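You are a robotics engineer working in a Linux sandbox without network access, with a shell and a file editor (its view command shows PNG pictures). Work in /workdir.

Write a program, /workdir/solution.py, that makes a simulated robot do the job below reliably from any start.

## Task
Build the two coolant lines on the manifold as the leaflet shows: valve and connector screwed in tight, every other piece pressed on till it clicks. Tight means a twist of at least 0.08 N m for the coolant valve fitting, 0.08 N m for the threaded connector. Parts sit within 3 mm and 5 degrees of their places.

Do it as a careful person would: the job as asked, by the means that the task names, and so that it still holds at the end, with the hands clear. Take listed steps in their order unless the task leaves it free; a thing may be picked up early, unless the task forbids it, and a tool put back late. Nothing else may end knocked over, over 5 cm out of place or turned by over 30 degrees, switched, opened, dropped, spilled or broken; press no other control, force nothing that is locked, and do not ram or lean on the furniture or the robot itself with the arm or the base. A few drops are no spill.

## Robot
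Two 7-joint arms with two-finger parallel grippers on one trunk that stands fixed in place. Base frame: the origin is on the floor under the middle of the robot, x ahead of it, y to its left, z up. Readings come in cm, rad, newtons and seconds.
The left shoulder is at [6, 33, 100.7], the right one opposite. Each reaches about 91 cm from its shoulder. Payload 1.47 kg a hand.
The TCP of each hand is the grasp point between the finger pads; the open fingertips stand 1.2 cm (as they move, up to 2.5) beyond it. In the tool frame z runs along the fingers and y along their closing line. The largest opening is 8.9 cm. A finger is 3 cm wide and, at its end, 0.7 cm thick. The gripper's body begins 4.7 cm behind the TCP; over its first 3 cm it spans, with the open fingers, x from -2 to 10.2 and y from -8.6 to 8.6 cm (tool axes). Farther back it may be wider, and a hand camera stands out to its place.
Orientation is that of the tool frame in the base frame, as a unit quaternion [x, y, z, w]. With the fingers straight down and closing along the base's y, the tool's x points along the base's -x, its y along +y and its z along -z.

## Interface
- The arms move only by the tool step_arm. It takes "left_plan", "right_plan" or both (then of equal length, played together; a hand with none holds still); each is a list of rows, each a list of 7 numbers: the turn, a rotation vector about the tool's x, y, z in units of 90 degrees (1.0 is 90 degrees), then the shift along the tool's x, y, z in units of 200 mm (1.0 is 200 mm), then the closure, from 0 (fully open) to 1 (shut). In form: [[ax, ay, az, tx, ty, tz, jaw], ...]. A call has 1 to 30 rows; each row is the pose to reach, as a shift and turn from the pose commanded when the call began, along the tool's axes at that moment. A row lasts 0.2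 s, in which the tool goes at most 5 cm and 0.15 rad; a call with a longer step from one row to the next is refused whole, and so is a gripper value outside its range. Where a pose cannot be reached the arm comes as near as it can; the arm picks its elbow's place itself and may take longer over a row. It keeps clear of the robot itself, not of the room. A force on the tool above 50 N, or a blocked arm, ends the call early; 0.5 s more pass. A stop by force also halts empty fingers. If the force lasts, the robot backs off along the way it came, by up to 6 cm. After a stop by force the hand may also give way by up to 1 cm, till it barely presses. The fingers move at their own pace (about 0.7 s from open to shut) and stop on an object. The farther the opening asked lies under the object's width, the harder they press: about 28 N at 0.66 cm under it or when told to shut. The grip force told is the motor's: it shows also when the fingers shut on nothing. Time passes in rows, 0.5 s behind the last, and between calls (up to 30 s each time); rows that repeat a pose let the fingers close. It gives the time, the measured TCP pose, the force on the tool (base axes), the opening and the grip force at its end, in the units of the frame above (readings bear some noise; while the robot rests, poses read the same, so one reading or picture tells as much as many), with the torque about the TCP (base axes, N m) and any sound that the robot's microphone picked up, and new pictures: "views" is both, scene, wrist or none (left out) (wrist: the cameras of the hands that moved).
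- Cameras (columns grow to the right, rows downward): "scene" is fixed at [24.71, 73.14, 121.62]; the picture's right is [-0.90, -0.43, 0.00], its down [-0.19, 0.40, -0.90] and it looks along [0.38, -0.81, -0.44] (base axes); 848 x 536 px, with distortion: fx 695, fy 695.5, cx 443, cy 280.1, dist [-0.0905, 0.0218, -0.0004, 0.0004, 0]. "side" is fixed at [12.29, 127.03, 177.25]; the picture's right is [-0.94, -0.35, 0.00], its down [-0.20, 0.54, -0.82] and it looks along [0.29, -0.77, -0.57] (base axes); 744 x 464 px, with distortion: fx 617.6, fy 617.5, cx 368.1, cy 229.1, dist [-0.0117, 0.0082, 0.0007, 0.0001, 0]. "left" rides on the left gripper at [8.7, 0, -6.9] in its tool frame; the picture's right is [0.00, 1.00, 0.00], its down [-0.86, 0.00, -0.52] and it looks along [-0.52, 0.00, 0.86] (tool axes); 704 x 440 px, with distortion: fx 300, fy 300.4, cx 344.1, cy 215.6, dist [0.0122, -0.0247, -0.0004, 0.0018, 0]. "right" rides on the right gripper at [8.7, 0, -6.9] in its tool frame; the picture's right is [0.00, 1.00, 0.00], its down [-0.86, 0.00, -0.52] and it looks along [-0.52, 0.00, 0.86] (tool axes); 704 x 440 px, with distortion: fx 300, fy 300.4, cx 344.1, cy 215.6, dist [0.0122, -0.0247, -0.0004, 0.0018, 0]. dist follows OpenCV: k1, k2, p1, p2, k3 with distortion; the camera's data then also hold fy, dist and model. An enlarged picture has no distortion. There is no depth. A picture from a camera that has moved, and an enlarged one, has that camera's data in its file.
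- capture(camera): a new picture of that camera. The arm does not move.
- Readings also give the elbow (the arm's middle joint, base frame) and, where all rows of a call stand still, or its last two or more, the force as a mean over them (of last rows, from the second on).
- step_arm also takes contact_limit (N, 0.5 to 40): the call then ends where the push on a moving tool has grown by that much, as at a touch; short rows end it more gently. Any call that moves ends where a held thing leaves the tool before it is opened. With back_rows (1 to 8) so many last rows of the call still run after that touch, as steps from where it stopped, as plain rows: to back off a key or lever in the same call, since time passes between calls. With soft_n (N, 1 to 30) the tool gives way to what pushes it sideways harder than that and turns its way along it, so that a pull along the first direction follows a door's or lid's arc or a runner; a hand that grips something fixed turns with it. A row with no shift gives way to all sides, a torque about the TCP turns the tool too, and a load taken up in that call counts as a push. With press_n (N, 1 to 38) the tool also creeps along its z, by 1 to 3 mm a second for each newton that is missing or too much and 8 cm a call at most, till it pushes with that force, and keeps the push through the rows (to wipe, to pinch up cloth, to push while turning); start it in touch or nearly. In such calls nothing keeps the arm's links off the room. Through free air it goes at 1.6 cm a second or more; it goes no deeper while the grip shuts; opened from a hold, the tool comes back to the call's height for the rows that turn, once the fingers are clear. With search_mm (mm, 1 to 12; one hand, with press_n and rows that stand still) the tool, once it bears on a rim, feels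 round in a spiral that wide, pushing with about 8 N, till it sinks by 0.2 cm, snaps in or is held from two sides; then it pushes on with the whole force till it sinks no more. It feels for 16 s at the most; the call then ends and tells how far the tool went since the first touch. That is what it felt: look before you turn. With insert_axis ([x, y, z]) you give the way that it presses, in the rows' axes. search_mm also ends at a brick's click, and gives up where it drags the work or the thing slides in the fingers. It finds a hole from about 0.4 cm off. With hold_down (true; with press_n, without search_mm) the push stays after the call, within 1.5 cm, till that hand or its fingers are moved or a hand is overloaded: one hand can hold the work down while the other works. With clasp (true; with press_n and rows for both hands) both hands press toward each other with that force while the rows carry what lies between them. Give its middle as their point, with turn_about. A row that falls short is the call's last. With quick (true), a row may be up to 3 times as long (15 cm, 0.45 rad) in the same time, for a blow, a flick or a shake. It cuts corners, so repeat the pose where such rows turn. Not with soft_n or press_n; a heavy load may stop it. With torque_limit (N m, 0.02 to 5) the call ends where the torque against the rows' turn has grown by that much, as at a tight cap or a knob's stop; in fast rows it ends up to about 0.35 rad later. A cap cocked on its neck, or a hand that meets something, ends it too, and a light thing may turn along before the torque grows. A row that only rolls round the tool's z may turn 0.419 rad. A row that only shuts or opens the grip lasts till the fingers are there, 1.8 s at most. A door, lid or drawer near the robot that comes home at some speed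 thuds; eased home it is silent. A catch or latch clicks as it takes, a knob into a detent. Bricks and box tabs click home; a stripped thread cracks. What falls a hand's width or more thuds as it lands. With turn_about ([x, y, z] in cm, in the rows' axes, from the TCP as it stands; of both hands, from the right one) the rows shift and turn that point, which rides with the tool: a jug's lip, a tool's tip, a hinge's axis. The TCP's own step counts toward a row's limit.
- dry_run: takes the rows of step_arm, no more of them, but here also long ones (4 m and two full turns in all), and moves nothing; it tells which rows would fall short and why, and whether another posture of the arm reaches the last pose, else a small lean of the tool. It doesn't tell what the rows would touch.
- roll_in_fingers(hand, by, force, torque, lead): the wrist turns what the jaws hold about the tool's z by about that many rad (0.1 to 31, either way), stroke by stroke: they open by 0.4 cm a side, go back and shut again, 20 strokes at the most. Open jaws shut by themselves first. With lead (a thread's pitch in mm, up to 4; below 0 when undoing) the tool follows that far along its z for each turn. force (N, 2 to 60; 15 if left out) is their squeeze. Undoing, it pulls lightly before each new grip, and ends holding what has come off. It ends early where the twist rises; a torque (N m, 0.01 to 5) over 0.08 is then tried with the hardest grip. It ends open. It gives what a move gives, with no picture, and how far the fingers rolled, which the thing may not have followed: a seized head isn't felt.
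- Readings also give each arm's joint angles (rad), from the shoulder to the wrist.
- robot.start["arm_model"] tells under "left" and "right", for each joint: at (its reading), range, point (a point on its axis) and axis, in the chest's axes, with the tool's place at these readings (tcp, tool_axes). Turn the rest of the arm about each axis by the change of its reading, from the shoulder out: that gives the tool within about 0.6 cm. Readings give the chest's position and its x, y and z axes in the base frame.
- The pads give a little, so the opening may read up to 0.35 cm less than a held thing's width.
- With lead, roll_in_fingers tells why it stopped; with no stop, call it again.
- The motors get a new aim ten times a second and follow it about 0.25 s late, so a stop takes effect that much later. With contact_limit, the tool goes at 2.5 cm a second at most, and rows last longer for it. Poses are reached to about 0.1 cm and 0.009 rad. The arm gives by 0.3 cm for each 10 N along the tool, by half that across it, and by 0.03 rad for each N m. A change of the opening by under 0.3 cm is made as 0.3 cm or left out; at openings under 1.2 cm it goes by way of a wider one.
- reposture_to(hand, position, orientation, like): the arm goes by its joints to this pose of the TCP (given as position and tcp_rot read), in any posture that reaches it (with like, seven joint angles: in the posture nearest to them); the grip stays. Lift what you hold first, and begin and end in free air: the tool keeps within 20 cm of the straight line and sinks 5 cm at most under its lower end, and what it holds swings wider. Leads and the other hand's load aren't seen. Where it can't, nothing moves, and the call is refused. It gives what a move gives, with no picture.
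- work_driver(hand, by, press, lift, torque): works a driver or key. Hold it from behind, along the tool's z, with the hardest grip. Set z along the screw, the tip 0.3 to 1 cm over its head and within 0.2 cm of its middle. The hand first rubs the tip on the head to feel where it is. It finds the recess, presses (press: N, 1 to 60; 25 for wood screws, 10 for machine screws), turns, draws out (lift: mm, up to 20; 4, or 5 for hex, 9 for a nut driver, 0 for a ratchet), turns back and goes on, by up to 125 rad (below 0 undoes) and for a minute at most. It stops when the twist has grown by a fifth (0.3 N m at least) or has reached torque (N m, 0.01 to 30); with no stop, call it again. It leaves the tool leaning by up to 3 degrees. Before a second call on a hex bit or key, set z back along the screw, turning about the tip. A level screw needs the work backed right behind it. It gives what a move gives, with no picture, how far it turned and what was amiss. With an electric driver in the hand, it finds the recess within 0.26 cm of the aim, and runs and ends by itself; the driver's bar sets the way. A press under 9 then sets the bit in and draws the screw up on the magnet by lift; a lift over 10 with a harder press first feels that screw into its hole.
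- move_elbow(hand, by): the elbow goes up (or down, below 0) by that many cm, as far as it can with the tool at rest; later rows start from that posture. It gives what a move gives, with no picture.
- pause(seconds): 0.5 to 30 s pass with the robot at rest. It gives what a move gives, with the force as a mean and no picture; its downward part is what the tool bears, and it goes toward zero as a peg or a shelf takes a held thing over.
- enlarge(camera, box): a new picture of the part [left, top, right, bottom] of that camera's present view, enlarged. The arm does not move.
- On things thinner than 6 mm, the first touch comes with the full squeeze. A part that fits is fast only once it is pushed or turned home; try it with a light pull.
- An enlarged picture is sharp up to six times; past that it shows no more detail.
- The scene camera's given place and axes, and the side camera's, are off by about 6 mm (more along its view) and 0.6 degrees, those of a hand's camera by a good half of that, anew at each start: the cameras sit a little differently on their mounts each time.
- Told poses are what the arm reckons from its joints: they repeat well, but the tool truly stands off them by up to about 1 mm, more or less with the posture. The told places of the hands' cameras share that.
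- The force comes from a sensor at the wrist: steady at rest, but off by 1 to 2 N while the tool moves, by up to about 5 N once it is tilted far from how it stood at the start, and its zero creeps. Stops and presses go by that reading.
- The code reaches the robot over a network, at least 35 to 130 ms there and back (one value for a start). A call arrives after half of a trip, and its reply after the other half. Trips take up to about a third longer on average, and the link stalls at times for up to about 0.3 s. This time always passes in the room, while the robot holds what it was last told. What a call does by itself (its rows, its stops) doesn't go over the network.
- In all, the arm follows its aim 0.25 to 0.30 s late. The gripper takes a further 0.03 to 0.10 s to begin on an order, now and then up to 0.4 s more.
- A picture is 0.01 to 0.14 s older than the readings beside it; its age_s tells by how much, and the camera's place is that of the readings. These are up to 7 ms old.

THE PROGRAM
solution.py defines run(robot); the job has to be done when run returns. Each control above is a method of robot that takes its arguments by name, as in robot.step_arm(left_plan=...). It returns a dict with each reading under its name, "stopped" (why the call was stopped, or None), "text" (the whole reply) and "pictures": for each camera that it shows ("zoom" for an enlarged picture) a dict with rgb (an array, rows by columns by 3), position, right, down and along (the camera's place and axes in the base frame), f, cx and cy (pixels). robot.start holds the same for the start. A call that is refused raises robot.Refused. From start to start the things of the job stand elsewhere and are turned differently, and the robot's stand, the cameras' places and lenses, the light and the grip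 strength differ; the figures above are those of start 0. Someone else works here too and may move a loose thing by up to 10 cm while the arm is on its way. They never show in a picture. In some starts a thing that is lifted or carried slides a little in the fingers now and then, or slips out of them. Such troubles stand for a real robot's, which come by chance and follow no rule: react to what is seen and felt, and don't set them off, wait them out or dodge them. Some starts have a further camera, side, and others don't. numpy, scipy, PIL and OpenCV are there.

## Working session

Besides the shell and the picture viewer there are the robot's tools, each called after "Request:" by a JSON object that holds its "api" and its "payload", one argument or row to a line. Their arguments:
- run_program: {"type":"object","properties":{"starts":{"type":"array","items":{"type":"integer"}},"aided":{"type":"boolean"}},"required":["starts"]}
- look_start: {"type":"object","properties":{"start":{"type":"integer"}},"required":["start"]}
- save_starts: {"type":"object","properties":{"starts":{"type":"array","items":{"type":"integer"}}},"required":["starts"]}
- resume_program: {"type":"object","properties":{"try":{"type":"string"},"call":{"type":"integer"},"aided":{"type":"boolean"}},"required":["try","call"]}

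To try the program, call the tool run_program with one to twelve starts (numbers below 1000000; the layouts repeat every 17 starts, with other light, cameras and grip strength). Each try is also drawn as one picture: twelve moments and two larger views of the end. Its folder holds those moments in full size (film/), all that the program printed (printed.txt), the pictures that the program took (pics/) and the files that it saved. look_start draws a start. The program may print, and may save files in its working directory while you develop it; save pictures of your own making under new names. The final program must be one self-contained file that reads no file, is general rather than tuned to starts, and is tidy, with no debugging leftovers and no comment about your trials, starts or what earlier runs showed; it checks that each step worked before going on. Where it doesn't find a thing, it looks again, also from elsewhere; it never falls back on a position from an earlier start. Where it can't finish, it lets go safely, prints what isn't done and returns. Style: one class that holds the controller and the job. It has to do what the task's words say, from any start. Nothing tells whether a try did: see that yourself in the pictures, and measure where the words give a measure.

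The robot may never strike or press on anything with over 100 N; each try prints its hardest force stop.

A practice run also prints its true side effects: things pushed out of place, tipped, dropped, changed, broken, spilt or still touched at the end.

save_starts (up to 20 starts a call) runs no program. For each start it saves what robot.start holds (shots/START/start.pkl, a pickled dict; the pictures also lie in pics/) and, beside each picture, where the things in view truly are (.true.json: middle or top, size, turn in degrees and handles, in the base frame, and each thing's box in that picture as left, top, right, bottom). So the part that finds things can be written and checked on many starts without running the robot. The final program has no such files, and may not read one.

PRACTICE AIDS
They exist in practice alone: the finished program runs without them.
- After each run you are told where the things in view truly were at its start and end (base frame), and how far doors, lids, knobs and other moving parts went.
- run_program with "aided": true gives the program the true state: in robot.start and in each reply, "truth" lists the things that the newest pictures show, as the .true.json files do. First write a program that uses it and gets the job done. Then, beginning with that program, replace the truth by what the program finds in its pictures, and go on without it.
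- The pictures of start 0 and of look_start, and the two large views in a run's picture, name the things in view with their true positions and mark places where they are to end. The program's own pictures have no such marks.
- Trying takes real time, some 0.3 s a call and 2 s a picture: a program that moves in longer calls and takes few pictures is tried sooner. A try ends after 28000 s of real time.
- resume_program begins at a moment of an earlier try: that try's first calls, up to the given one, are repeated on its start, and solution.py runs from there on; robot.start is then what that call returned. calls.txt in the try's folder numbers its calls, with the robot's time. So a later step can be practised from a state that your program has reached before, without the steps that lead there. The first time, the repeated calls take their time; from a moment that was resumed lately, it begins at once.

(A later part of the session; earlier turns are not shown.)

```bash
cd /workdir && cat src/b_view.py src/c_parts.py src/f_grasp.py
```

```text
# ---------------------------------------------------------------- pictures

def white_of(rgb):
    """The camera's colour cast and brightness, from the grey of floor and walls and the green of the bench."""
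    pixels = cv2.GaussianBlur(rgb.astype(np.float32), (0, 0), 1.5)[::4, ::4].reshape(-1, 3)
    pixels, white = pixels[pixels.mean(1) > 50], np.ones(3)
    for tolerance in (0.25, 0.12, 0.06, 0.06):
        seen = pixels / white
        grey = pixels[np.ptp(seen, axis=1) < tolerance * seen.mean(1)]
        white = np.median(grey / grey.mean(1, keepdims=True), 0) if len(grey) else white
    seen = pixels / white
    bench = seen[is_bench(seen), 1]
    return white * np.median(bench if len(bench) else seen[:, 1]) / 100


def is_bench(rgb):
    r, g, b = np.moveaxis(rgb, -1, 0)
    return (g > 1.075 * r) & (g > 1.055 * b) & (g < 1.4 * r)


def is_teal(rgb):
    r, g, b = np.moveaxis(rgb, -1, 0)
    return (b > 1.2 * r) & (g > 1.1 * r) & (b > g) & (b < 1.35 * g)


def is_grey(rgb, darkest, lightest):
    light = rgb.mean(-1)
    return (np.ptp(rgb, axis=-1) < 0.1 * light + 3) & (light > darkest) & (light < lightest) & ~is_bench(rgb)


def project(view, points):
    seen = carry(view.to_camera, points)
    return view.centre + view.focal * seen[..., :2] / np.maximum(seen[..., 2:], 0.5)


def rays(view, pixels):
    """The directions in which pixels look, with a depth of one."""
    flat = (np.asarray(pixels, float) - view.centre) / view.focal
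    return np.concatenate([flat, np.ones_like(flat[..., :1])], -1) @ view.to_camera[:3, :3]


def on_level(view, pixels, height):
    ray = rays(view, pixels)
    return view.eye + ray * (height - view.eye[2]) / np.minimum(ray[..., 2:], -1e-3)


def sample(view, image, points):
    """An image's values where a grid of points appears in it; zero outside."""
    at = project(view, points).astype(np.float32)
    return cv2.remap(np.asarray(image, np.float32), at[..., 0], at[..., 1], cv2.INTER_LINEAR)


def mounted(view, mount):
    """Sets a view's camera from its told pose and the mount's error: a turn, a shift and a zoom."""
    camera = view.told @ pose(rot(mount[:3]), mount[3:6])
    view.eye, view.to_camera, view.focal = camera[:3, 3], inverse(camera), view.told_focal * (1 + mount[6])
    return view


def make_view(picture, white, mount, opening, bench):
    rgb, focal, centre = picture["rgb"], picture["f"], np.array([picture["cx"], picture["cy"]])
    if "dist" in picture:
        lens = np.array([[focal, 0, centre[0]], [0, focal, centre[1]], [0, 0, 1]])
        rgb = cv2.undistort(rgb, lens, np.array(picture["dist"], float))
    axes = rot(rot_vector(np.array([picture["right"], picture["down"], picture["along"]]).T))
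    view = mounted(Record(rgb=(rgb / white).astype(np.float32), told=inverse(bench) @ pose(axes, picture["position"]),
                          told_focal=focal, centre=centre, paints={}), mount)
    view.soft = cv2.GaussianBlur(view.rgb, (0, 0), 0.9)
    hidden = np.zeros(rgb.shape[:2], np.uint8)
    side, tip = opening / 2, fingertip(opening)
    for sign in (1, -1):
        for low, high in (((-1.8, side - 0.25, tip - 4.5), (1.8, side + 1.5, tip + 0.3)),
                          ((-1.8, side - 0.25, -5), (1.8, side + 3.5, tip - 3.7))):
            corners = carry(view.told @ inverse(CAMERA), np.array(list(product(*zip(low, high)))) * [1, sign, 1])
            cv2.fillConvexPoly(hidden, cv2.convexHull(project(view, corners).astype(np.int32)), 1)
    view.open = hidden == 0
    return view


# ---------------------------------------------------------------- the manifold

BASE_HALF, BASE_TOP = (3.5, 7.0), 1.2
BLOCK_HALF, BLOCK_TOP = (1.7, 5.5), 3.6
INLET_REACH = 3.9
PORTS, PORT_RADIUS = np.array([(0, 3.6, BLOCK_TOP), (0, -3.6, BLOCK_TOP)]), 0.68
SCREWS = np.array([(x, y, 1.25) for x in (-2.7, 2.7) for y in (-6.1, 6.1)])


def find_manifold(views, near=None):
    """The bench frame that best shows a steel block on a teal base on the green bench, and how well it does.

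    With a frame given as near, that one is only made more exact.
    """
    def outline(half, height):
        points = box_points((-half[0], -half[1], -9), (half[0], half[1], 9), 1.5)
        return points[points[:, 2] == 0] + height * Z

    marks = [box_points((-1.3, -5.1, BLOCK_TOP), (1.3, 5.1, BLOCK_TOP), 1.5), outline((3.0, 6.6), BASE_TOP),
             outline((4.4, 7.9), 0)]
    maps = [[cv2.GaussianBlur((mask & view.open).astype(np.float32), (0, 0), 1)
             for mask in (is_grey(view.soft, 85, 300), is_teal(view.soft), is_bench(view.soft))] for view in views]

    def best_of(frames):
        score = 1.0
        for i, points in enumerate(marks):
            points = carry(frames, points)
            score = score * (sum(sample(view, images[i], points).mean(1) for view, images in zip(views, maps))
                             / (sum(sample(view, view.open, points).mean(1) for view in views) + 0.3)) ** (1 / 3)
        return score.max(), frames[score.argmax()]

    found = [] if near is None else [best_of(near[None])]
    for view, (steel, teal, _) in zip(views, maps if near is None else ()):
        spots = np.argwhere((steel[::3, ::3] > 0.8) & (cv2.blur(teal, (41, 41))[::3, ::3] > 0.12))[:, ::-1] * 3
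        spots = spots[::len(spots) // 200 + 1]
        for height in np.arange(61, 90, 4.0) if len(spots) else ():
            places = on_level(view, spots, height + BLOCK_TOP) - BLOCK_TOP * Z
            headings = np.arctan2(places[:, 1], places[:, 0]) + np.radians(np.arange(-80, 81, 10))[:, None]
            found.append(best_of(pose(rot_z(headings), places).reshape(-1, 4, 4)))
    if not found:
        return None, 0.0
    score, best = max(found, key=lambda entry: entry[0])
    steps = np.array(list(product(range(-2, 3), range(-2, 3), range(-2, 3), (-1, 0, 1))))
    for size in (1.6, 0.8, 0.4, 0.2):
        score, best = best_of(pose(rot_z(0.07 * size * steps[:, 3]) @ best[:3, :3], best[:3, 3] + size * steps[:, :3]))
    return best, score


def find_marks(view, bench, reach):
    """The manifold's screws and ports in a view, as pairs of a bench-frame point and a pixel."""
    step = 0.035
    ticks = step * np.arange(-int((reach + 0.9) / step), int((reach + 0.9) / step) + 1)
    patch = np.stack(np.meshgrid(ticks, ticks, [0.0]), -1)[:, :, 0]
    radius = np.hypot(*np.meshgrid(*[step * np.arange(-24, 25)] * 2))
    screw = np.interp(radius, [0.19, 0.25, 0.42, 0.48], [-0.5, 1, 1, 0])[7:-7, 7:-7].astype(np.float32)
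    rim = np.exp(-((radius - PORT_RADIUS) / 0.05) ** 2).astype(np.float32)
    marks = []
    for point in np.vstack([SCREWS, PORTS]):
        grid = carry(bench, point + patch)
        image = sample(view, view.rgb.mean(-1), grid)
        if point[2] == BLOCK_TOP:
            image = cv2.GaussianBlur(image, (0, 0), 0.8)
            image = np.minimum(np.hypot(*np.gradient(image)), 4).astype(np.float32)
        template = rim if point[2] == BLOCK_TOP else screw
        match = cv2.matchTemplate(image, template, cv2.TM_CCOEFF_NORMED)
        _, best, _, (column, row) = cv2.minMaxLoc(match)
        place = grid[row + len(template) // 2, column + len(template) // 2]
        if best > (0.4 if point[2] == BLOCK_TOP else 0.72) and sample(view, view.open, place[None, None])[0, 0] > 0.9:
            marks.append((point, project(view, place)))
    return marks


def calibrate(views, bench):
    """The bench frame and the error of the camera's mount that agree with all views, and how many marks do."""
    def unpack(values):
        return bench @ pose(rot_z(values[3]), values[:3]), values[4:]

    def misses(values, marks):
        frame, mount = unpack(values)
        out = []
        for view, seen in zip(views, marks):
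            mounted(view, mount)
            for point, pixel in seen:
                point = carry(frame, point)
                out.append((project(view, point) - pixel) * length(point - view.eye) / view.focal)
        return np.concatenate([*out, mount * [3, 3, 3, 0.1, 0.1, 0.1, 5]])

    values = np.zeros(11)
    for reach in (1.4, 0.4):
        marks = [find_marks(view, unpack(values)[0], reach) for view in views]
        for scale in (0.3, 0.05):
            values = least_squares(misses, values, args=(marks,), loss="cauchy", f_scale=scale, x_scale="jac").x
        left = length(misses(values, marks)[:-7].reshape(-1, 2))
    return *unpack(values), int((left < 0.12).sum())


# ---------------------------------------------------------------- the parts

def lathe(profile, sides=28, at=0.0):
    angles = np.arange(sides) * 2 * np.pi / sides
    return np.array([(at + r * np.cos(a), r * np.sin(a), z) for z, r in profile for a in angles])


def ball(top, at=0.0):
    return lathe([(top - 0.6 + 0.75 * np.sin(a), 0.75 * np.cos(a)) for a in np.linspace(-0.927, 0.927, 9)], 20, at)


def tube(begin, end):
    knob = lathe([(0.56 * np.sin(a), 0.56 * np.cos(a)) for a in np.linspace(-1.2, 1.2, 5)], 12)[:, [0, 2, 1]]
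    return np.vstack([knob + (begin[0], 0, begin[1]), knob + (end[0], 0, end[1])])


def hose(beads):
    return [piece + 1.7 * i * Z for i in range(beads) for piece in (lathe([(0, 1), (0.82, 1), (1.58, 0.46)]), ball(2.6))]


def skin_of(piece):
    """Points a finger's margin apart all over a convex piece."""
    corners = piece[ConvexHull(piece).simplices]
    shares = np.array([(i, j, 12 - i - j) for i in range(13) for j in range(13 - i)]) / 12
    points = (shares @ corners).reshape(-1, 3)
    return points[np.unique(np.round(points / 0.14), axis=0, return_index=True)[1]]


def make_shape(name, colour, pieces, waist, lie=90, wide=False, extra=(), nips=()):
    """A part as convex pieces.

    The waist lists the heights at which it is widest, where pads hold it for fitting. Nips are lesser places to
    take it by, as a point and a width along x. Lie is how far it is tipped when it lies on its side.
    """
    points = np.vstack(pieces)
    ends, height = np.cumsum([len(piece) for piece in pieces]), points[:, 2].max()
    return Record(name=name, colour=colour, points=points, pieces=list(zip([0, *ends], ends)), height=height,
                  middle=height / 2 * Z, radius=length(points - height / 2 * Z).max(), waist=np.outer(waist, Z),
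                  wide=wide, lie=np.radians(lie), nips=nips, skin=np.vstack([skin_of(piece) for piece in [*pieces, *extra]]))


THREAD = [lathe([(0, 0.61), (0.9, 0.61)]), lathe([(0.9, 1.1), (2.1, 1.1)], 6)]
HANDLE = box_points((-0.35, -2.1, 2.25), (0.35, -1.45, 3.9), 0.35)
MOUTH = [lathe([(3.08, 0.3), (3.6, 0.26)], 12, at) for at in (-1.42, 1.42)]
FORK = [piece for s in (1, -1)
        for piece in (tube((0, 1.54), (1.88 * s, 2.28)), tube((2 * s, 2.47), (2 * s, 3.3)), ball(4.5, 2 * s))]
BEAD_WAISTS = (1.7 * np.arange(4)[:, None] + [0.1, 0.4, 0.7]).ravel()
VALVE = make_shape("valve", "orange", THREAD + [lathe([(2.1, 0.92), (2.38, 1.1), (3.67, 1.1), (4.24, 0.59)]), ball(5.4)],
                   (2.5, 2.8, 3.1, 3.4, 3.65), extra=[HANDLE], nips=[((0, 0, 1.5), 2.2)])
CONNECTOR = make_shape("connector", "orange", THREAD + [lathe([(2.1, 0.59), (2.6, 0.59)]), ball(3.6)],
                       (1.0, 1.25, 1.5, 1.75, 2.0), nips=[((0, 0, 3.0), 1.5)])
SHORT_HOSE = make_shape("short hose", "blue", hose(2), BEAD_WAISTS[:6], nips=[((0, 0, 3.7), 1.5)])
LONG_HOSE = make_shape("long hose", "blue", hose(4), BEAD_WAISTS)
BRANCH = make_shape("branch", "orange", [lathe([(0, 1), (0.9, 1), (1.5, 0.62)])] + FORK, (3.9,), 95, True,
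                    nips=[((0, 0, 0.45), 2.0), ((2, 0, 3.9), 1.5), ((-2, 0, 3.9), 1.5)])
ROUND_NOZZLE = make_shape("round nozzle", "orange", [lathe([(0, 1), (0.8, 1), (3.2, 0.36)])], (0.1, 0.3, 0.5, 0.7), 106)
FLAT_NOZZLE = make_shape("flat nozzle", "orange",
                         [lathe([(0, 1.02), (0.86, 0.99)]), np.vstack([lathe([(0.86, 0.93)]), *MOUTH])],
                         (3.1, 3.3, 3.5), 105, True, nips=[((0, 0, 0.4), 2.05)])

SOCKET_DEPTH, THREAD_DEPTH, LEAD_IN, SEATED = 0.9, 0.9, 0.5, 0.15
THREAD_TURNS, THREAD_PITCH_MM = 3, 1.4


def leaflet_steps():
    """The parts in the leaflet's order, each with its finished pose and the step whose part carries it."""
    steps = []
    for shape, under, offset in ((VALVE, None, PORTS[0]), (CONNECTOR, None, PORTS[1]), (SHORT_HOSE, 1, 0 * Y),
                                 (BRANCH, 2, 0 * Y), (ROUND_NOZZLE, 3, -2 * Y), (ROUND_NOZZLE, 3, 2 * Y),
                                 (LONG_HOSE, 0, 0 * Y), (FLAT_NOZZLE, 6, 0 * Y)):
        below = None if under is None else steps[under]
        foot = offset + (below.frame[:3, 3] + (below.shape.height - SOCKET_DEPTH) * Z if below else -THREAD_DEPTH * Z)
        steps.append(Record(shape=shape, frame=pose(rot_z(-np.pi / 2), foot), below=below, part=None, done=False))
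    return steps


def lying(shape, heading):
    """The turn of a part that lies on its side with its top toward a heading."""
    return rot_z(heading + np.pi / 2) @ rot(shape.lie * X)


# ---------------------------------------------------------------- ways to hold a part

PLAY, TIP_GAP = 0.35, 0.15
TILTS = np.radians([0, 10, -10, 20, -20, 30, -30, 42, -42, 55, -55])


@lru_cache(maxsize=None)
def finger_sweep(width):
    """Points on the outside of the room that the fingers need to close on this width, in the tool frame."""
    inner, tip = width / 2, fingertip(width)
    outer = inner + PLAY + PAD_THICK
    pad = box_points((-PAD_HALF, inner, tip - PAD_LENGTH), (PAD_HALF, outer, tip), 0.55)
    pad = pad[(abs(pad[:, 0]) == PAD_HALF) | (pad[:, 2] == tip) | (pad[:, 1] == outer) & (pad[:, 2] > tip - 1.2)]
    backing = box_points((-0.9, outer + 0.55, tip - PAD_LENGTH), (0.9, outer + 0.55, tip - 0.9), 0.65)
    return np.vstack([pad, backing, pad * [1, -1, 1], backing * [1, -1, 1]])


def pad_depth(points, tip):
    """How far points in the tool frame lie inside the edge of the pads."""
    return np.minimum(PAD_HALF - abs(points[..., 0]), PAD_LENGTH / 2 - abs(points[..., 2] - tip + PAD_LENGTH / 2))


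def closing_lines(part, for_fitting):
    """Lines along which the fingers may close on a part, each with the width and where the two pads may touch."""
    shape, turn = part.shape, part.frame[:3, :3]
    level = np.arctan2(-turn[2, 0], turn[2, 1])
    around = [X] if shape.wide else rot_z(level + np.radians(np.arange(0, 180, 15))) @ X
    lines = []
    for line in around:
        low, high = (shape.skin @ line).min(), (shape.skin @ line).max()
        spots = facing = shape.waist + line * (low + high) / 2
        if shape is VALVE and high - low > 2.45:
            facing = HANDLE[abs(HANDLE @ line) > abs(HANDLE @ line).max() - 0.02]
        lines.append(Record(line=line, width=high - low, spots=spots, facing=facing, whole=True))
    if not for_fitting:
        for line, (point, width) in product(around, shape.nips):
            spots = np.array([point], float)
            lines.append(Record(line=line, width=width, spots=spots, facing=spots, whole=False))
        if shape is not BRANCH:
            spots = lathe([(shape.height / 2, 0.25)], 8)
            lines.append(Record(line=Z, width=shape.height, spots=spots, facing=spots, whole=True))
    return [entry for entry in lines if abs(turn[2] @ entry.line) < 0.55]


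def pinches_along(part, entry, terrain):
    """Tool poses that close along one line with the fingers as deep as the terrain lets them go, and their merit."""
    line, spots = part.frame[:3, :3] @ entry.line, carry(part.frame, entry.spots)
    down = unit(line * line[2] - Z)
    level = np.cross(line, down)
    width = round(entry.width, 1)
    tip, sweep = fingertip(width), finger_sweep(width)
    turns = np.concatenate([np.stack([level, line, down], -1) @ rot_y(TILTS) @ rot_z(flip) for flip in (0.0, np.pi)])
    reach = np.ptp(spots @ level) / 2 + 1.3
    slides = np.linspace(-reach, reach, 2 * int(reach / 0.3) + 1)[:, None, None] * level
    tools = pose(turns, spots.mean(0) + slides - (tip - 1.3) * turns[:, :, 2]).reshape(-1, 4, 4)
    points = carry(tools, sweep)
    for _ in range(1 if abs(line[2]) < 0.02 else 3):
        rise = np.clip(TIP_GAP - headroom(terrain.fingers[1], points), 0, 3)[:, None] * down / down[2]
        tools, points = shifted(tools, rise), points + rise[:, None]
    depths, facing = (pad_depth(carry(inverse(tools) @ part.frame, touch), tip) for touch in (entry.spots, entry.facing))
    depths = np.minimum(depths, facing.max(1, keepdims=True))
    keep = (depths.max(1) > (0.08 if part.shape is FLAT_NOZZLE else 0.28)) & (headroom(terrain.fingers[1], points) > 0.1)
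    tools, points, depths = tools[keep], points[keep], depths[keep]
    keep = headroom(terrain.hand, carry(tools, hand_points(round(width + 1, 1))[1])) > 0.6
    own = carry(inverse(tools) @ part.frame, part.shape.skin[::7])
    keep &= own[..., 2].min(1) > -4
    if not entry.whole:
        beside = abs(own[..., 1]) - width / 2
        keep &= ~((abs(own[..., 0]) < PAD_HALF + 0.15) & (own[..., 2] < tip + 0.1) & (beside > 0.08) & (beside < 1.8)).any(1)
    tools, points, depths = tools[keep], points[keep], depths[keep]
    spare = sum(extra * (headroom(terrain.fingers[i], points) > 0.05) for i, extra in ((2, 0.2), (3, 0.3)))
    heights = np.where(depths > 0.12, entry.spots[:, 2], np.nan)
    span = np.nan_to_num(np.fmax.reduce(heights, 1) - np.fmin.reduce(heights, 1))
    merit = 2.5 * np.minimum(depths.max(1), 0.7) + 0.4 * np.minimum(span, 1.8) + 1.4 * spare - 1.2 * abs(line[2])
    return [Record(tool=tool, width=entry.width, opening=min(WIDEST, entry.width + 2 * PLAY + room), down=down,
                   depth=depth, merit=value + 0.4 * (tool[:3, 2] @ down - 1))
            for tool, room, depth, value in zip(tools, spare, depths.max(1), merit)]


def pinches(part, terrain, for_fitting):
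    return [pinch for entry in closing_lines(part, for_fitting) for pinch in pinches_along(part, entry, terrain)]


def upright_tools(step, held, width, terrain):
    """Tool poses that put a held part (its pose in the tool frame) on its place, each with its room to spare."""
    turns = np.radians([0, 180] if step.shape.wide else np.arange(0, 360, 15))
    foot = step.frame if step.below else shifted(step.frame, (THREAD_DEPTH - LEAD_IN) * Z)
    tools = foot @ pose(rot_z(turns)) @ inverse(held)
    tools = tools[tools[:, 0, 2] > -0.1]
    fingers = carry(tools, finger_sweep(round(width, 1)))
    body = headroom(terrain.hand, carry(tools, hand_points(round(width + 1, 1))[1]))
    clear = (headroom(terrain.fingers[0], fingers) > 0.3) & (body > 0.6) & (fingers[..., 2].min(1) > foot[2, 3] - 0.4)
    spare = np.minimum(body, 2) / 4 + 0.5 * np.clip(headroom(terrain.fingers[0], fingers), 0, 0.8)
    return list(zip(tools[clear], spare[clear]))


def free_spots(heights, shape):
    """Level places on the bench or a board with room all round for a part and the fingers, the roomiest first."""
    spots = []
    for level in (0.0, BOARD_TOP):
        room = cv2.distanceTransform((abs(heights - level) < 0.1).astype(np.uint8), cv2.DIST_L2, 5) * CELL
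        merit = (np.minimum(room - shape.radius, 3) + 0.4 * np.minimum(length(FLOOR * [1, 0.8, 0]), 14)
                 - 0.3 * np.maximum(0, abs(BACK - 2) - 6) - 0.2 * np.maximum(0, BESIDE - 20))
        merit[room < max(0.75 * shape.radius, 2.3)] = -np.inf
        for _ in range(6):
            cell = np.unravel_index(merit.argmax(), merit.shape)
            if np.isfinite(merit[cell]):
                spots.append((merit[cell], FLOOR[cell] + level * Z))
            merit[length(FLOOR - FLOOR[cell]) < 4] = -np.inf
    return [spot for _, spot in sorted(spots, key=lambda entry: -entry[0])]


def laid_down(shape, spot, heading, held):
    """The pose of a held part lying at a spot, rolled so that the tool points down as far as it can."""
    turns = lying(shape, heading) @ rot_z(np.radians([0, 180] if shape.wide else np.arange(0, 360, 5)))
    turn = turns[(turns @ held[:3, :3].T)[:, 2, 2].argmin()]
    middle = spot - ((shape.skin - shape.middle) @ turn[2]).min() * Z
    return pose(turn, middle - turn @ shape.middle)
```

```bash
cd /workdir && cat src/d_fit.py src/e_map.py
```

```text
# ---------------------------------------------------------------- fitting parts to their outlines

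def paint(view, colour):
    """Where a view shows orange or blue plastic, and points along that area's outline."""
    if colour not in view.paints:
        r, g, b = np.moveaxis(view.soft, -1, 0)
        if colour == "orange":
            strength, pure = r - 1.15 * g, (g < 0.63 * r) & (b < 0.55 * r) & (g - b < 0.45 * (r - b)) & (r > 25)
        else:
            strength, pure = b - 1.15 * r, (r < 0.62 * b) & (g - r < 0.54 * (b - r)) & (b > 20)
        near = disc(3)
        level = cv2.GaussianBlur(cv2.dilate(strength, near) + cv2.erode(strength, near), (0, 0), 1.5) / 2
        pure = cv2.morphologyEx(pure.astype(np.uint8), cv2.MORPH_OPEN, disc(1))
        mask = (cv2.erode(pure, disc(2)) > 0) | (cv2.dilate(pure, disc(2)) > 0) & (strength > level)
        mask = cv2.GaussianBlur(mask.astype(np.float32), (0, 0), 1.0)
        loops = cv2.findContours((mask > 0.5).astype(np.uint8), cv2.RETR_LIST, cv2.CHAIN_APPROX_NONE)[0]
        loops = [loop[:, 0] for loop in loops if len(loop) > 30] + [np.zeros((0, 2), int)]
        stride = max(1, int(view.focal / 250))
        steps = np.concatenate([length(np.roll(loop, -stride, 0) - loop)[::stride] for loop in loops])
        x, y = np.concatenate([loop[::stride] for loop in loops]).T
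        slope = np.stack(np.gradient(mask)[::-1], -1)[y, x]
        normals = -unit(slope)
        pixels = np.stack([x, y], -1) + normals * ((mask[y, x] - 0.5) / np.maximum(length(slope), 0.2))[:, None]
        whole = cv2.erode(view.open.astype(np.uint8), disc(3), borderValue=0)[y, x] > 0
        view.paints[colour] = Record(mask=mask, pixels=pixels[whole], normals=normals[whole], steps=steps[whole])
    return view.paints[colour]


def hulls(shape, flat):
    """For each convex piece of a shape, the indices of the projected points on its outline."""
    flat = flat.astype(np.float32)
    return [cv2.convexHull(flat[low:high], returnPoints=False)[:, 0] + low for low, high in shape.pieces]


def silhouette(shape, flat, size):
    image = np.zeros(size, np.uint8)
    for hull in hulls(shape, flat):
        cv2.fillConvexPoly(image, np.round(flat[hull] * 16).astype(np.int32), 1, shift=4)
    return image


def gaps(shape, frame, view, pixels):
    """How far pixels lie outside a posed shape's outline, in cm; with the outline's points and normals there."""
    points = carry(frame, shape.points)
    flat = project(view, points)
    loops = hulls(shape, flat)
    first, second = np.concatenate(loops), np.concatenate([np.append(loop[1:], loop[0]) for loop in loops])
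    sizes = [len(loop) for loop in loops]
    edges = flat[second] - flat[first]
    normals = unit(edges[:, ::-1] * [1, -1])
    beyond = pixels @ normals.T - (flat[first] * normals).sum(1)
    piece = np.maximum.reduceat(beyond, np.cumsum([0] + sizes[:-1]), axis=1).argmin(1)
    edge = np.where(np.repeat(np.arange(len(sizes)), sizes) == piece[:, None], beyond, -np.inf).argmax(1)
    share = np.clip(((pixels - flat[first[edge]]) * edges[edge]).sum(1) / ((edges[edge] ** 2).sum(1) + 1e-9), 0, 1)
    spots = points[first[edge]] + share[:, None] * (points[second[edge]] - points[first[edge]])
    scale = carry(view.to_camera, spots)[:, 2] / view.focal
    return Record(gap=beyond[np.arange(len(edge)), edge] * scale, spots=spots, normals=normals[edge], scale=scale)


def evidence(shape, frame, views, others=(), reach=1.0):
    """The outline points of each view that lie near a posed shape and that other parts do not account for."""
    found = []
    middle = carry(frame, shape.middle)
    for view in views:
        seen, depth = paint(view, shape.colour), carry(view.to_camera, middle)[2]
        near = np.flatnonzero(length(seen.pixels - project(view, middle)) * depth < 1.3 * (shape.radius + reach) * view.focal)
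        if len(near):
            near = near[gaps(shape, frame, view, seen.pixels[near]).gap < reach]
        for other in others:
            if len(near) and length(other.frame[:3, 3] - middle) < 14:
                near = near[gaps(other.shape, other.frame, view, seen.pixels[near]).gap > 0.1]
        if len(near) > 10:
            thin = len(near) // 160 + 1
            near = near[::thin]
            found.append(Record(view=view, pixels=seen.pixels[near], normals=seen.normals[near],
                                steps=seen.steps[near] * thin))
    return found


def fit(shape, frame, found, spreads=(0.5, 0.4, 0.3, 0.2, 0.15, 0.1, 0.07, 0.07), hold=None):
    """Moves a shape onto outline points. Hold gives rows that a step from the first pose should keep at zero."""
    moved = np.zeros(6)
    for spread in spreads:
        middle = carry(frame, shape.middle)
        left, right = np.diag([0.05] * 3 + [0.15] * 3), np.zeros(6)
        if hold is not None:
            left, right = left + hold.T @ hold, -hold.T @ hold @ moved
        for seen in found:
            view, at = seen.view, gaps(shape, frame, seen.view, seen.pixels)
            tilt = (at.normals * (seen.pixels - view.centre)).sum(1, keepdims=True) / view.focal
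            push = np.hstack([at.normals, -tilt]) @ view.to_camera[:3, :3]
            rows = np.hstack([push, np.cross(at.spots - middle, push)])
            weight = (seen.steps * at.scale * np.maximum(0, (at.normals * seen.normals).sum(1)) ** 2
                      / (1 + (at.gap / spread) ** 2) ** 2 * 0.1 / (0.05 + at.scale))
            left, right = left + rows.T @ (rows * weight[:, None]), right + rows.T @ (weight * at.gap)
        step = np.linalg.solve(left, right)
        step /= max(1, length(step[:3]) / 0.7, length(step[3:]) / 0.3)
        frame, moved = shifted(turned(frame, rot(step[3:]), middle), step[:3]), moved + step
    return frame


def agreement(shape, frame, found):
    """The share of a posed shape's outline that the views confirm, less the outline that they show inside it.

    Each view may be off by a little.
    """
    shares = []
    for seen in found:
        view, at = seen.view, gaps(shape, frame, seen.view, seen.pixels)
        flat = project(view, carry(frame, shape.points))
        zoom = 60 / np.ptp(flat, axis=0).max()
        image = silhouette(shape, (flat - flat.min(0)) * zoom + 2, (65, 65))
        loop = max(cv2.findContours(image, cv2.RETR_EXTERNAL, cv2.CHAIN_APPROX_NONE)[0], key=len)[:, 0]
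        visible = cv2.remap(view.open.astype(np.float32), *((loop - 2) / zoom + flat.min(0)).T[:, None].astype(np.float32), 0).mean()
        slack, facing = 0.045 + 0.35 * at.scale, (at.normals * seen.normals).sum(1) > 0.6
        for _ in range(3):
            weighted = at.normals.T * seen.steps * at.scale * facing / (1 + (at.gap / 0.2) ** 2) ** 2
            at.gap -= at.normals @ np.linalg.solve(weighted @ at.normals + 1.5 * np.eye(2), weighted @ at.gap)
        along = np.exp(-(at.gap / slack) ** 2 / 2) * facing
        inside = np.clip(-at.gap / slack / 2 - 1, 0, 1)
        if visible > 0.6:
            shares.append(seen.steps @ (along - 0.4 * inside) * zoom / cv2.arcLength(loop, True) / visible)
    return float(np.mean(sorted(shares)[-3:])) if shares else 0.0


def coverage(shape, frame, view):
    """The share of a posed shape's area, as far as the fingers leave it in view, that has the shape's colour."""
    area = (silhouette(shape, project(view, carry(frame, shape.points)), view.open.shape) > 0) & view.open
    return paint(view, shape.colour).mask[area].mean() if area.sum() > 50 else 1.0


def turn_to_handle(frame, views):
    """A valve's frame, rolled about its axis to where the views show the black handle."""
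    rolls = np.radians(np.arange(0, 360, 3))
    frames = frame @ pose(rot_z(rolls))
    points, middle = carry(frames, HANDLE), carry(frame, HANDLE.mean(0) * Z)
    score = 5 * np.minimum(0, points[..., 2].min(1) + 0.15)
    for view in views:
        light, orange = view.soft.mean(-1), paint(view, "orange").mask
        around = carry(frame, lathe([(height, 2.9) for height in (1.5, 3.3, 5.1)]))[None]
        plain = (sample(view, orange, around) < 0.1) & (sample(view, view.open, around) > 0.9)
        if plain.sum() > 30:
            level = min(0.85 * np.median(sample(view, light, around)[plain]), 70)
            dark = np.clip((1 - light / level) / 0.15, -1, 1) * (1 - orange)
            dark[is_bench(view.soft) | is_teal(view.soft)] = -1
            in_front = ((points - middle) @ unit(view.eye - middle) > 0.3).astype(float)
            seen = sample(view, dark * view.open, points) - in_front * sample(view, orange * view.open, points)
            score = score + seen.mean(1) * min(1, view.focal / length(view.eye - middle) / 30)
    near = np.cos(rolls - rolls[score.argmax()]) > 0.8
    weight = near * np.maximum(0, score - score.max() + 0.1 * (score.max() - np.median(score)) + 1e-6)
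    return frame @ pose(rot_z(np.angle(weight @ np.exp(1j * rolls))))


def refine(part, views, others, reach=0.5, hold=None):
    """Fits a part anew to the views, and tells how well they agree with it."""
    for spreads in ((reach, reach / 2, 0.2, 0.15), (0.15, 0.1, 0.07, 0.07, 0.05)):
        found = evidence(part.shape, part.frame, views, others, max(0.4, spreads[0]))
        part.frame = fit(part.shape, part.frame, found, spreads, hold)
        if part.shape is VALVE:
            part.frame = turn_to_handle(part.frame, views)
    return agreement(part.shape, part.frame, found)


def unexplained(view, colour, parts):
    mask = paint(view, colour).mask.copy()
    for part in parts:
        flat = project(view, carry(part.frame, part.shape.points))
        if abs(flat).max() < 5000:
            mask[cv2.dilate(silhouette(part.shape, flat, mask.shape), disc(2)) > 0] = 0
    return mask


def guesses(shapes, view, mask, middle, radius):
    """Likely poses of shapes within one patch of colour, from sliding their outlines over it."""
    step = 0.15
    sight = unit(middle - view.eye)
    across = unit(np.cross(sight, view.to_camera[0, :3]))
    axes = np.array([across, np.cross(sight, across)])
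    ticks = step * np.arange(-int((radius + 2) / step), int((radius + 2) / step) + 1)
    plane = middle + np.stack(np.meshgrid(ticks, ticks), -1) @ axes
    patch, out = sample(view, mask, plane), []
    for shape in shapes:
        half, ranked = int(shape.radius / step) + 5, []
        turns = [lying(shape, heading) for heading in np.radians(np.arange(0, 360, 10))]
        turns += [rot_z(heading) @ flip for flip in (np.eye(3), TOOL_DOWN)
                  for heading in np.radians(np.arange(0, 180, 20 if shape.wide else 180))]
        for turn in turns:
            image = silhouette(shape, (shape.points - shape.middle) @ turn.T @ axes.T / step + half, (2 * half + 1,) * 2)
            inner, outer = image - 0.7 * cv2.erode(image, disc(2)), cv2.dilate(image, disc(2)) - image
            match = cv2.filter2D(patch, -1, inner / inner.sum() - outer / outer.sum(), borderType=cv2.BORDER_CONSTANT)
            _, score, _, (column, row) = cv2.minMaxLoc(match)
            ranked.append((score, turn, plane[row, column]))
        kept = []
        for score, turn, place in sorted(ranked, key=lambda entry: -entry[0]):
            if score > 0.33 and len(kept) < 3 and all(angle_between(turn[:, 2], old[:, 2]) > 0.6 for old in kept):
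                kept.append(turn)
                height = middle[2] + abs(turn[2, 2]) * max(0, shape.height / 2 - 1.3)
                out.append(Record(shape=shape, frame=pose(turn, on_level(view, project(view, place), height) - turn @ shape.middle)))
    return out


def find_parts(views, area, wanted, known):
    """Finds the wanted shapes among the orange and blue patches on an area of the bench."""
    wanted, found = list(wanted), []
    level = FLOOR + 1.3 * Z
    visible = [flattened(view, view.open, 1.3) for view in views]
    for colour, _ in product(("orange", "blue"), range(3)):
        shapes = list({shape.name: shape for shape in wanted if shape.colour == colour}.values())
        masks = [unexplained(view, colour, known + found) for view in views] if shapes else []
        painted = sum(flattened(view, mask, 1.3) * seen for view, mask, seen in zip(views, masks, visible))
        patches = cv2.morphologyEx((area & (painted > 0.3 * sum(visible) + 0.2)).astype(np.uint8), cv2.MORPH_OPEN, disc(2))
        count, labels = cv2.connectedComponents(cv2.dilate(patches, disc(2)))
        options = []
        for cells in (labels == label for label in range(1, count)):
            middle = level[cells].mean(0)
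            steep = [seen[cells].mean() ** 2 * unit(view.eye - middle)[2] for view, seen in zip(views, visible)]
            best = int(np.argmax(steep))
            options += guesses(shapes, views[best], masks[best], middle, length(level[cells] - middle).max())
        for option in options:
            seen = evidence(option.shape, option.frame, views, known + found)
            option.frame = fit(option.shape, option.frame, seen)
            option.score = agreement(option.shape, option.frame, seen)
        while options:
            options = [option for option in options if option.score > 0.42 and option.shape.name in [s.name for s in wanted]
                       and -0.7 < carry(option.frame, option.shape.points)[:, 2].min() < BLOCK_TOP + 0.6]
            if options:
                best = options.pop(int(np.argmax([(o.score - 0.35) * o.shape.radius ** 0.5 for o in options])))
                best.score = refine(best, views, known + found, 0.3)
                wanted.pop([shape.name for shape in wanted].index(best.shape.name))
                found.append(best)
            for option in options:
                if length(option.frame[:3, 3] - best.frame[:3, 3]) < 12:
                    option.score = agreement(option.shape, option.frame, evidence(option.shape, option.frame, views, known + found))
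    return found


# ---------------------------------------------------------------- the height map of the bench

CELL = 0.2
CORNER = np.array([-30.0, -56.0])
FLOOR = np.stack(np.meshgrid(np.arange(-30, 40, CELL), np.arange(-56, 56, CELL), [0.0], indexing="ij"), -1)[:, :, 0]
BACK, BESIDE = FLOOR[..., 0], abs(FLOOR[..., 1])
FINGER_MARGINS = (0.0, 0.2, 0.4, 0.7)
LEAFLET_SLOPE = 2.7
BOARD_TOP, TALLEST, VOID = 1.0, 10.5, -50.0
MANIFOLD_BOXES = (((-BASE_HALF[0], -BASE_HALF[1], 0), (*BASE_HALF, BASE_TOP)),
                  ((-BLOCK_HALF[0], -BLOCK_HALF[1], 0), (*BLOCK_HALF, BLOCK_TOP)),
                  ((0, -0.9, 0), (INLET_REACH, 0.9, BLOCK_TOP)))


def disc(radius):
    ticks = np.arange(-int(radius + 0.01), int(radius + 0.01) + 1)
    return (np.hypot(*np.meshgrid(ticks, ticks)) <= radius + 0.3).astype(np.uint8)


def spread(heights, radius):
    return cv2.dilate(heights.astype(np.float32), disc(radius / CELL))


def cells_of(points):
    cells = np.clip(((points[..., :2] - CORNER) / CELL + 0.5).astype(int), 0, np.array(BACK.shape) - 1)
    return cells[..., 0], cells[..., 1]


def headroom(heights, points):
    """The least height of each set of points over a map."""
    return (points[..., 2] - heights[cells_of(points)]).min(-1)


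def flattened(view, image, level):
    """An image as it falls on a level plane, in the cells of the map."""
    cells = np.array([[0, CELL, CORNER[0]], [CELL, 0, CORNER[1]], [0, 0, level], [0, 0, 1]])
    lens = np.array([[view.focal, 0, view.centre[0]], [0, view.focal, view.centre[1]], [0, 0, 1]])
    return cv2.warpPerspective(image.astype(np.float32), lens @ view.to_camera[:3] @ cells, BACK.shape[::-1],
                               flags=cv2.INTER_LINEAR | cv2.WARP_INVERSE_MAP)


def share_of(views, masks, level):
    """For each cell, the share of the views that see it in which it falls on their mask."""
    return (sum(flattened(view, mask & view.open, level) for view, mask in zip(views, masks))
            / (sum(flattened(view, view.open, level) for view in views) + 0.05))


def patches_of(mask):
    count, labels = cv2.connectedComponents(mask.astype(np.uint8))
    return [labels == label for label in range(1, count)]


def opened(mask, radius):
    return cv2.morphologyEx(mask.astype(np.uint8), cv2.MORPH_OPEN, disc(radius / CELL)) > 0


def bench_ends(views, bench):
    """How far the bench is seen to reach to the right and to the left."""
    along = np.arange(-90.0, 90.0)
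    strip = carry(bench, np.stack(np.meshgrid(np.arange(-9.0, 20.0), along, [0.0]), -1)[:, :, 0])
    seen = np.max([sample(view, is_bench(view.soft) & view.open, strip) for view in views], 0)
    along = along[(seen > 0.9).sum(1) >= 3]
    return np.array([along.min(), along.max()])


def unmapped_bench():
    """What is assumed of a bench not yet looked at: low things all over it, and a leaflet at the back."""
    return np.where(BACK < -16, VOID, np.maximum(np.where(BESIDE < 26, 6, TALLEST), (BACK - 14) * LEAFLET_SLOPE))


def find_boards(views, area):
    """The cells that flat dark boards cover."""
    dark = share_of(views, [is_grey(view.soft, 30, 95) for view in views], BOARD_TOP) > 0.7
    boards = np.zeros(BACK.shape, np.uint8)
    for patch in patches_of(opened(dark & area, 0.6)):
        box = cv2.minAreaRect(np.argwhere(patch)[:, ::-1].astype(np.float32))
        if patch.sum() * CELL ** 2 > 60 and patch.sum() > 0.6 * np.prod(box[1]):
            corners = cv2.boxPoints((box[0], np.add(box[1], 1), box[2]))
            cv2.fillConvexPoly(boards, np.round(corners * 16).astype(np.int32), 1, shift=4)
    return boards > 0


def covered(view, parts):
    """The pixels that parts cover in a view."""
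    image = np.zeros(view.open.shape, np.uint8)
    for part in parts:
        points = carry(part.frame, part.shape.points)
        if carry(view.to_camera, points)[:, 2].min() > 3:
            image |= silhouette(part.shape, project(view, points), image.shape)
            if part.shape is VALVE:
                handle = project(view, carry(part.frame, HANDLE))
                cv2.fillConvexPoly(image, cv2.convexHull(handle.astype(np.int32)), 1)
    return image


def carve(views, base, boards, parts):
    """For each cell, the level above which the views see past it to the bench, a board or the manifold."""
    floors = []
    for view in views:
        pixels = np.stack(np.indices(view.open.shape)[::-1], -1)
        on_board = spread(boards, 0.4)[cells_of(on_level(view, pixels, BOARD_TOP))] > 0
        light = np.minimum(view.soft.mean(-1), 255)
        even = abs(light / (cv2.medianBlur(light.astype(np.uint8), 31) + 1.0) - 1) < 0.15
        floor = (even & (is_bench(view.soft) | on_board & is_grey(view.soft, 35, 95))).astype(np.uint8)
        floor = cv2.morphologyEx(cv2.morphologyEx(floor, cv2.MORPH_OPEN, disc(2)), cv2.MORPH_CLOSE, disc(2))
        for low, high in MANIFOLD_BOXES:
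            corners = box_points(np.subtract(low, 0.25), np.add(high, 0.25), 20)
            if carry(view.to_camera, corners)[:, 2].min() > 3:
                cv2.fillConvexPoly(floor, cv2.convexHull(project(view, corners).astype(np.int32)), 1)
        floors.append(floor & view.open)
    plastic = [cv2.dilate(covered(view, parts), disc(6)) for view in views]
    heights, below = base.copy(), 0.0
    for level in [*np.arange(0.25, 3.1, 0.25), *np.arange(3.5, TALLEST + 0.1, 0.7)]:
        past = np.max([flattened(view, floor, below) for view, floor in zip(views, floors)], 0) > 0.5
        borne = below <= heights + 0.8 * (heights > 0)
        heights[borne & ~past & (share_of(views, plastic, below) < 0.45) & (level > base)] = level
        below = level
    things = np.where(heights > base + 0.3, heights, 0).astype(np.float32)
    return np.maximum(base, cv2.morphologyEx(things, cv2.MORPH_OPEN, disc(1)))


def cut_to_labels(views, heights, area):
    """Lowers the boxes in a map to the level at which the views agree on their white labels."""
    white = [is_grey(cv2.dilate(view.soft, disc(2)), 115, 500) for view in views]
    levels = np.arange(2.5, 8, 0.5)
    shares = np.array([share_of(views, white, level) for level in levels])
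    for patch in patches_of(opened(area & (heights > 3), 2.5)):
        best = np.argmax((shares[:, patch] ** 4).sum(1) / (shares[:, patch].sum(1) + 1))
        box = spread(opened(patch & (shares[best] > 0.8), 1.0), 5.0) > 0
        heights = np.where(box, np.minimum(heights, levels[best] + 0.4), heights)
    return heights


def free_depth(views):
    """Where the bench's front edge lies and, all along the bench, where the things at its back begin."""
    bare = opened(np.max([flattened(view, is_bench(view.soft) & view.open, 0) for view in views], 0) > 0.5, 0.6)
    front = BACK[np.argmax((bare & (BESIDE < 30)).sum(1) * CELL > 20), 0]
    reach = np.where(bare & (BACK < 20), BACK, 12).max(0, keepdims=True).astype(np.float32)
    return front, cv2.erode(cv2.morphologyEx(reach, cv2.MORPH_CLOSE, np.ones((1, 45))), np.ones((1, 15)))


def map_ground(views, front, back, parts):
    """The heights of the bare bench, boards and manifold, and of all that stands there besides the parts."""
    area = (BACK > front) & (BACK < back)
    boards = find_boards(views, area)
    base = boards * BOARD_TOP
    for low, high in MANIFOLD_BOXES:
        base[((FLOOR[..., :2] > np.subtract(low[:2], 0.05)) & (FLOOR[..., :2] < np.add(high[:2], 0.05))).all(-1)] = high[2]
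    heights = cut_to_labels(views, carve(views, base, boards, parts), area)
    heights = np.where(BACK > back - 0.3, np.maximum(base, 1 + (BACK - back) * LEAFLET_SLOPE), heights)
    heights = np.where(BACK < front + 0.7, np.where(BACK < front - 0.5, VOID, base), heights)
    return heights.astype(np.float32)


def with_parts(ground, parts):
    heights = ground.astype(np.float32)
    for part in parts:
        points = carry(part.frame, part.shape.skin)
        np.maximum.at(heights, cells_of(points), points[:, 2])
    return heights


def make_terrain(heights):
    """A height map, widened by the margins that fingers, hand and arm keep."""
    coarse = cv2.dilate(spread(heights, 0.5)[2::5, 2::5], disc(ARM_RADIUS / CELL / 5))
    return Record(fingers=[spread(heights, margin) for margin in FINGER_MARGINS], hand=spread(heights, 1.2),
                  passing=spread(heights, 2.2), arm=coarse.repeat(5, 0).repeat(5, 1))
```

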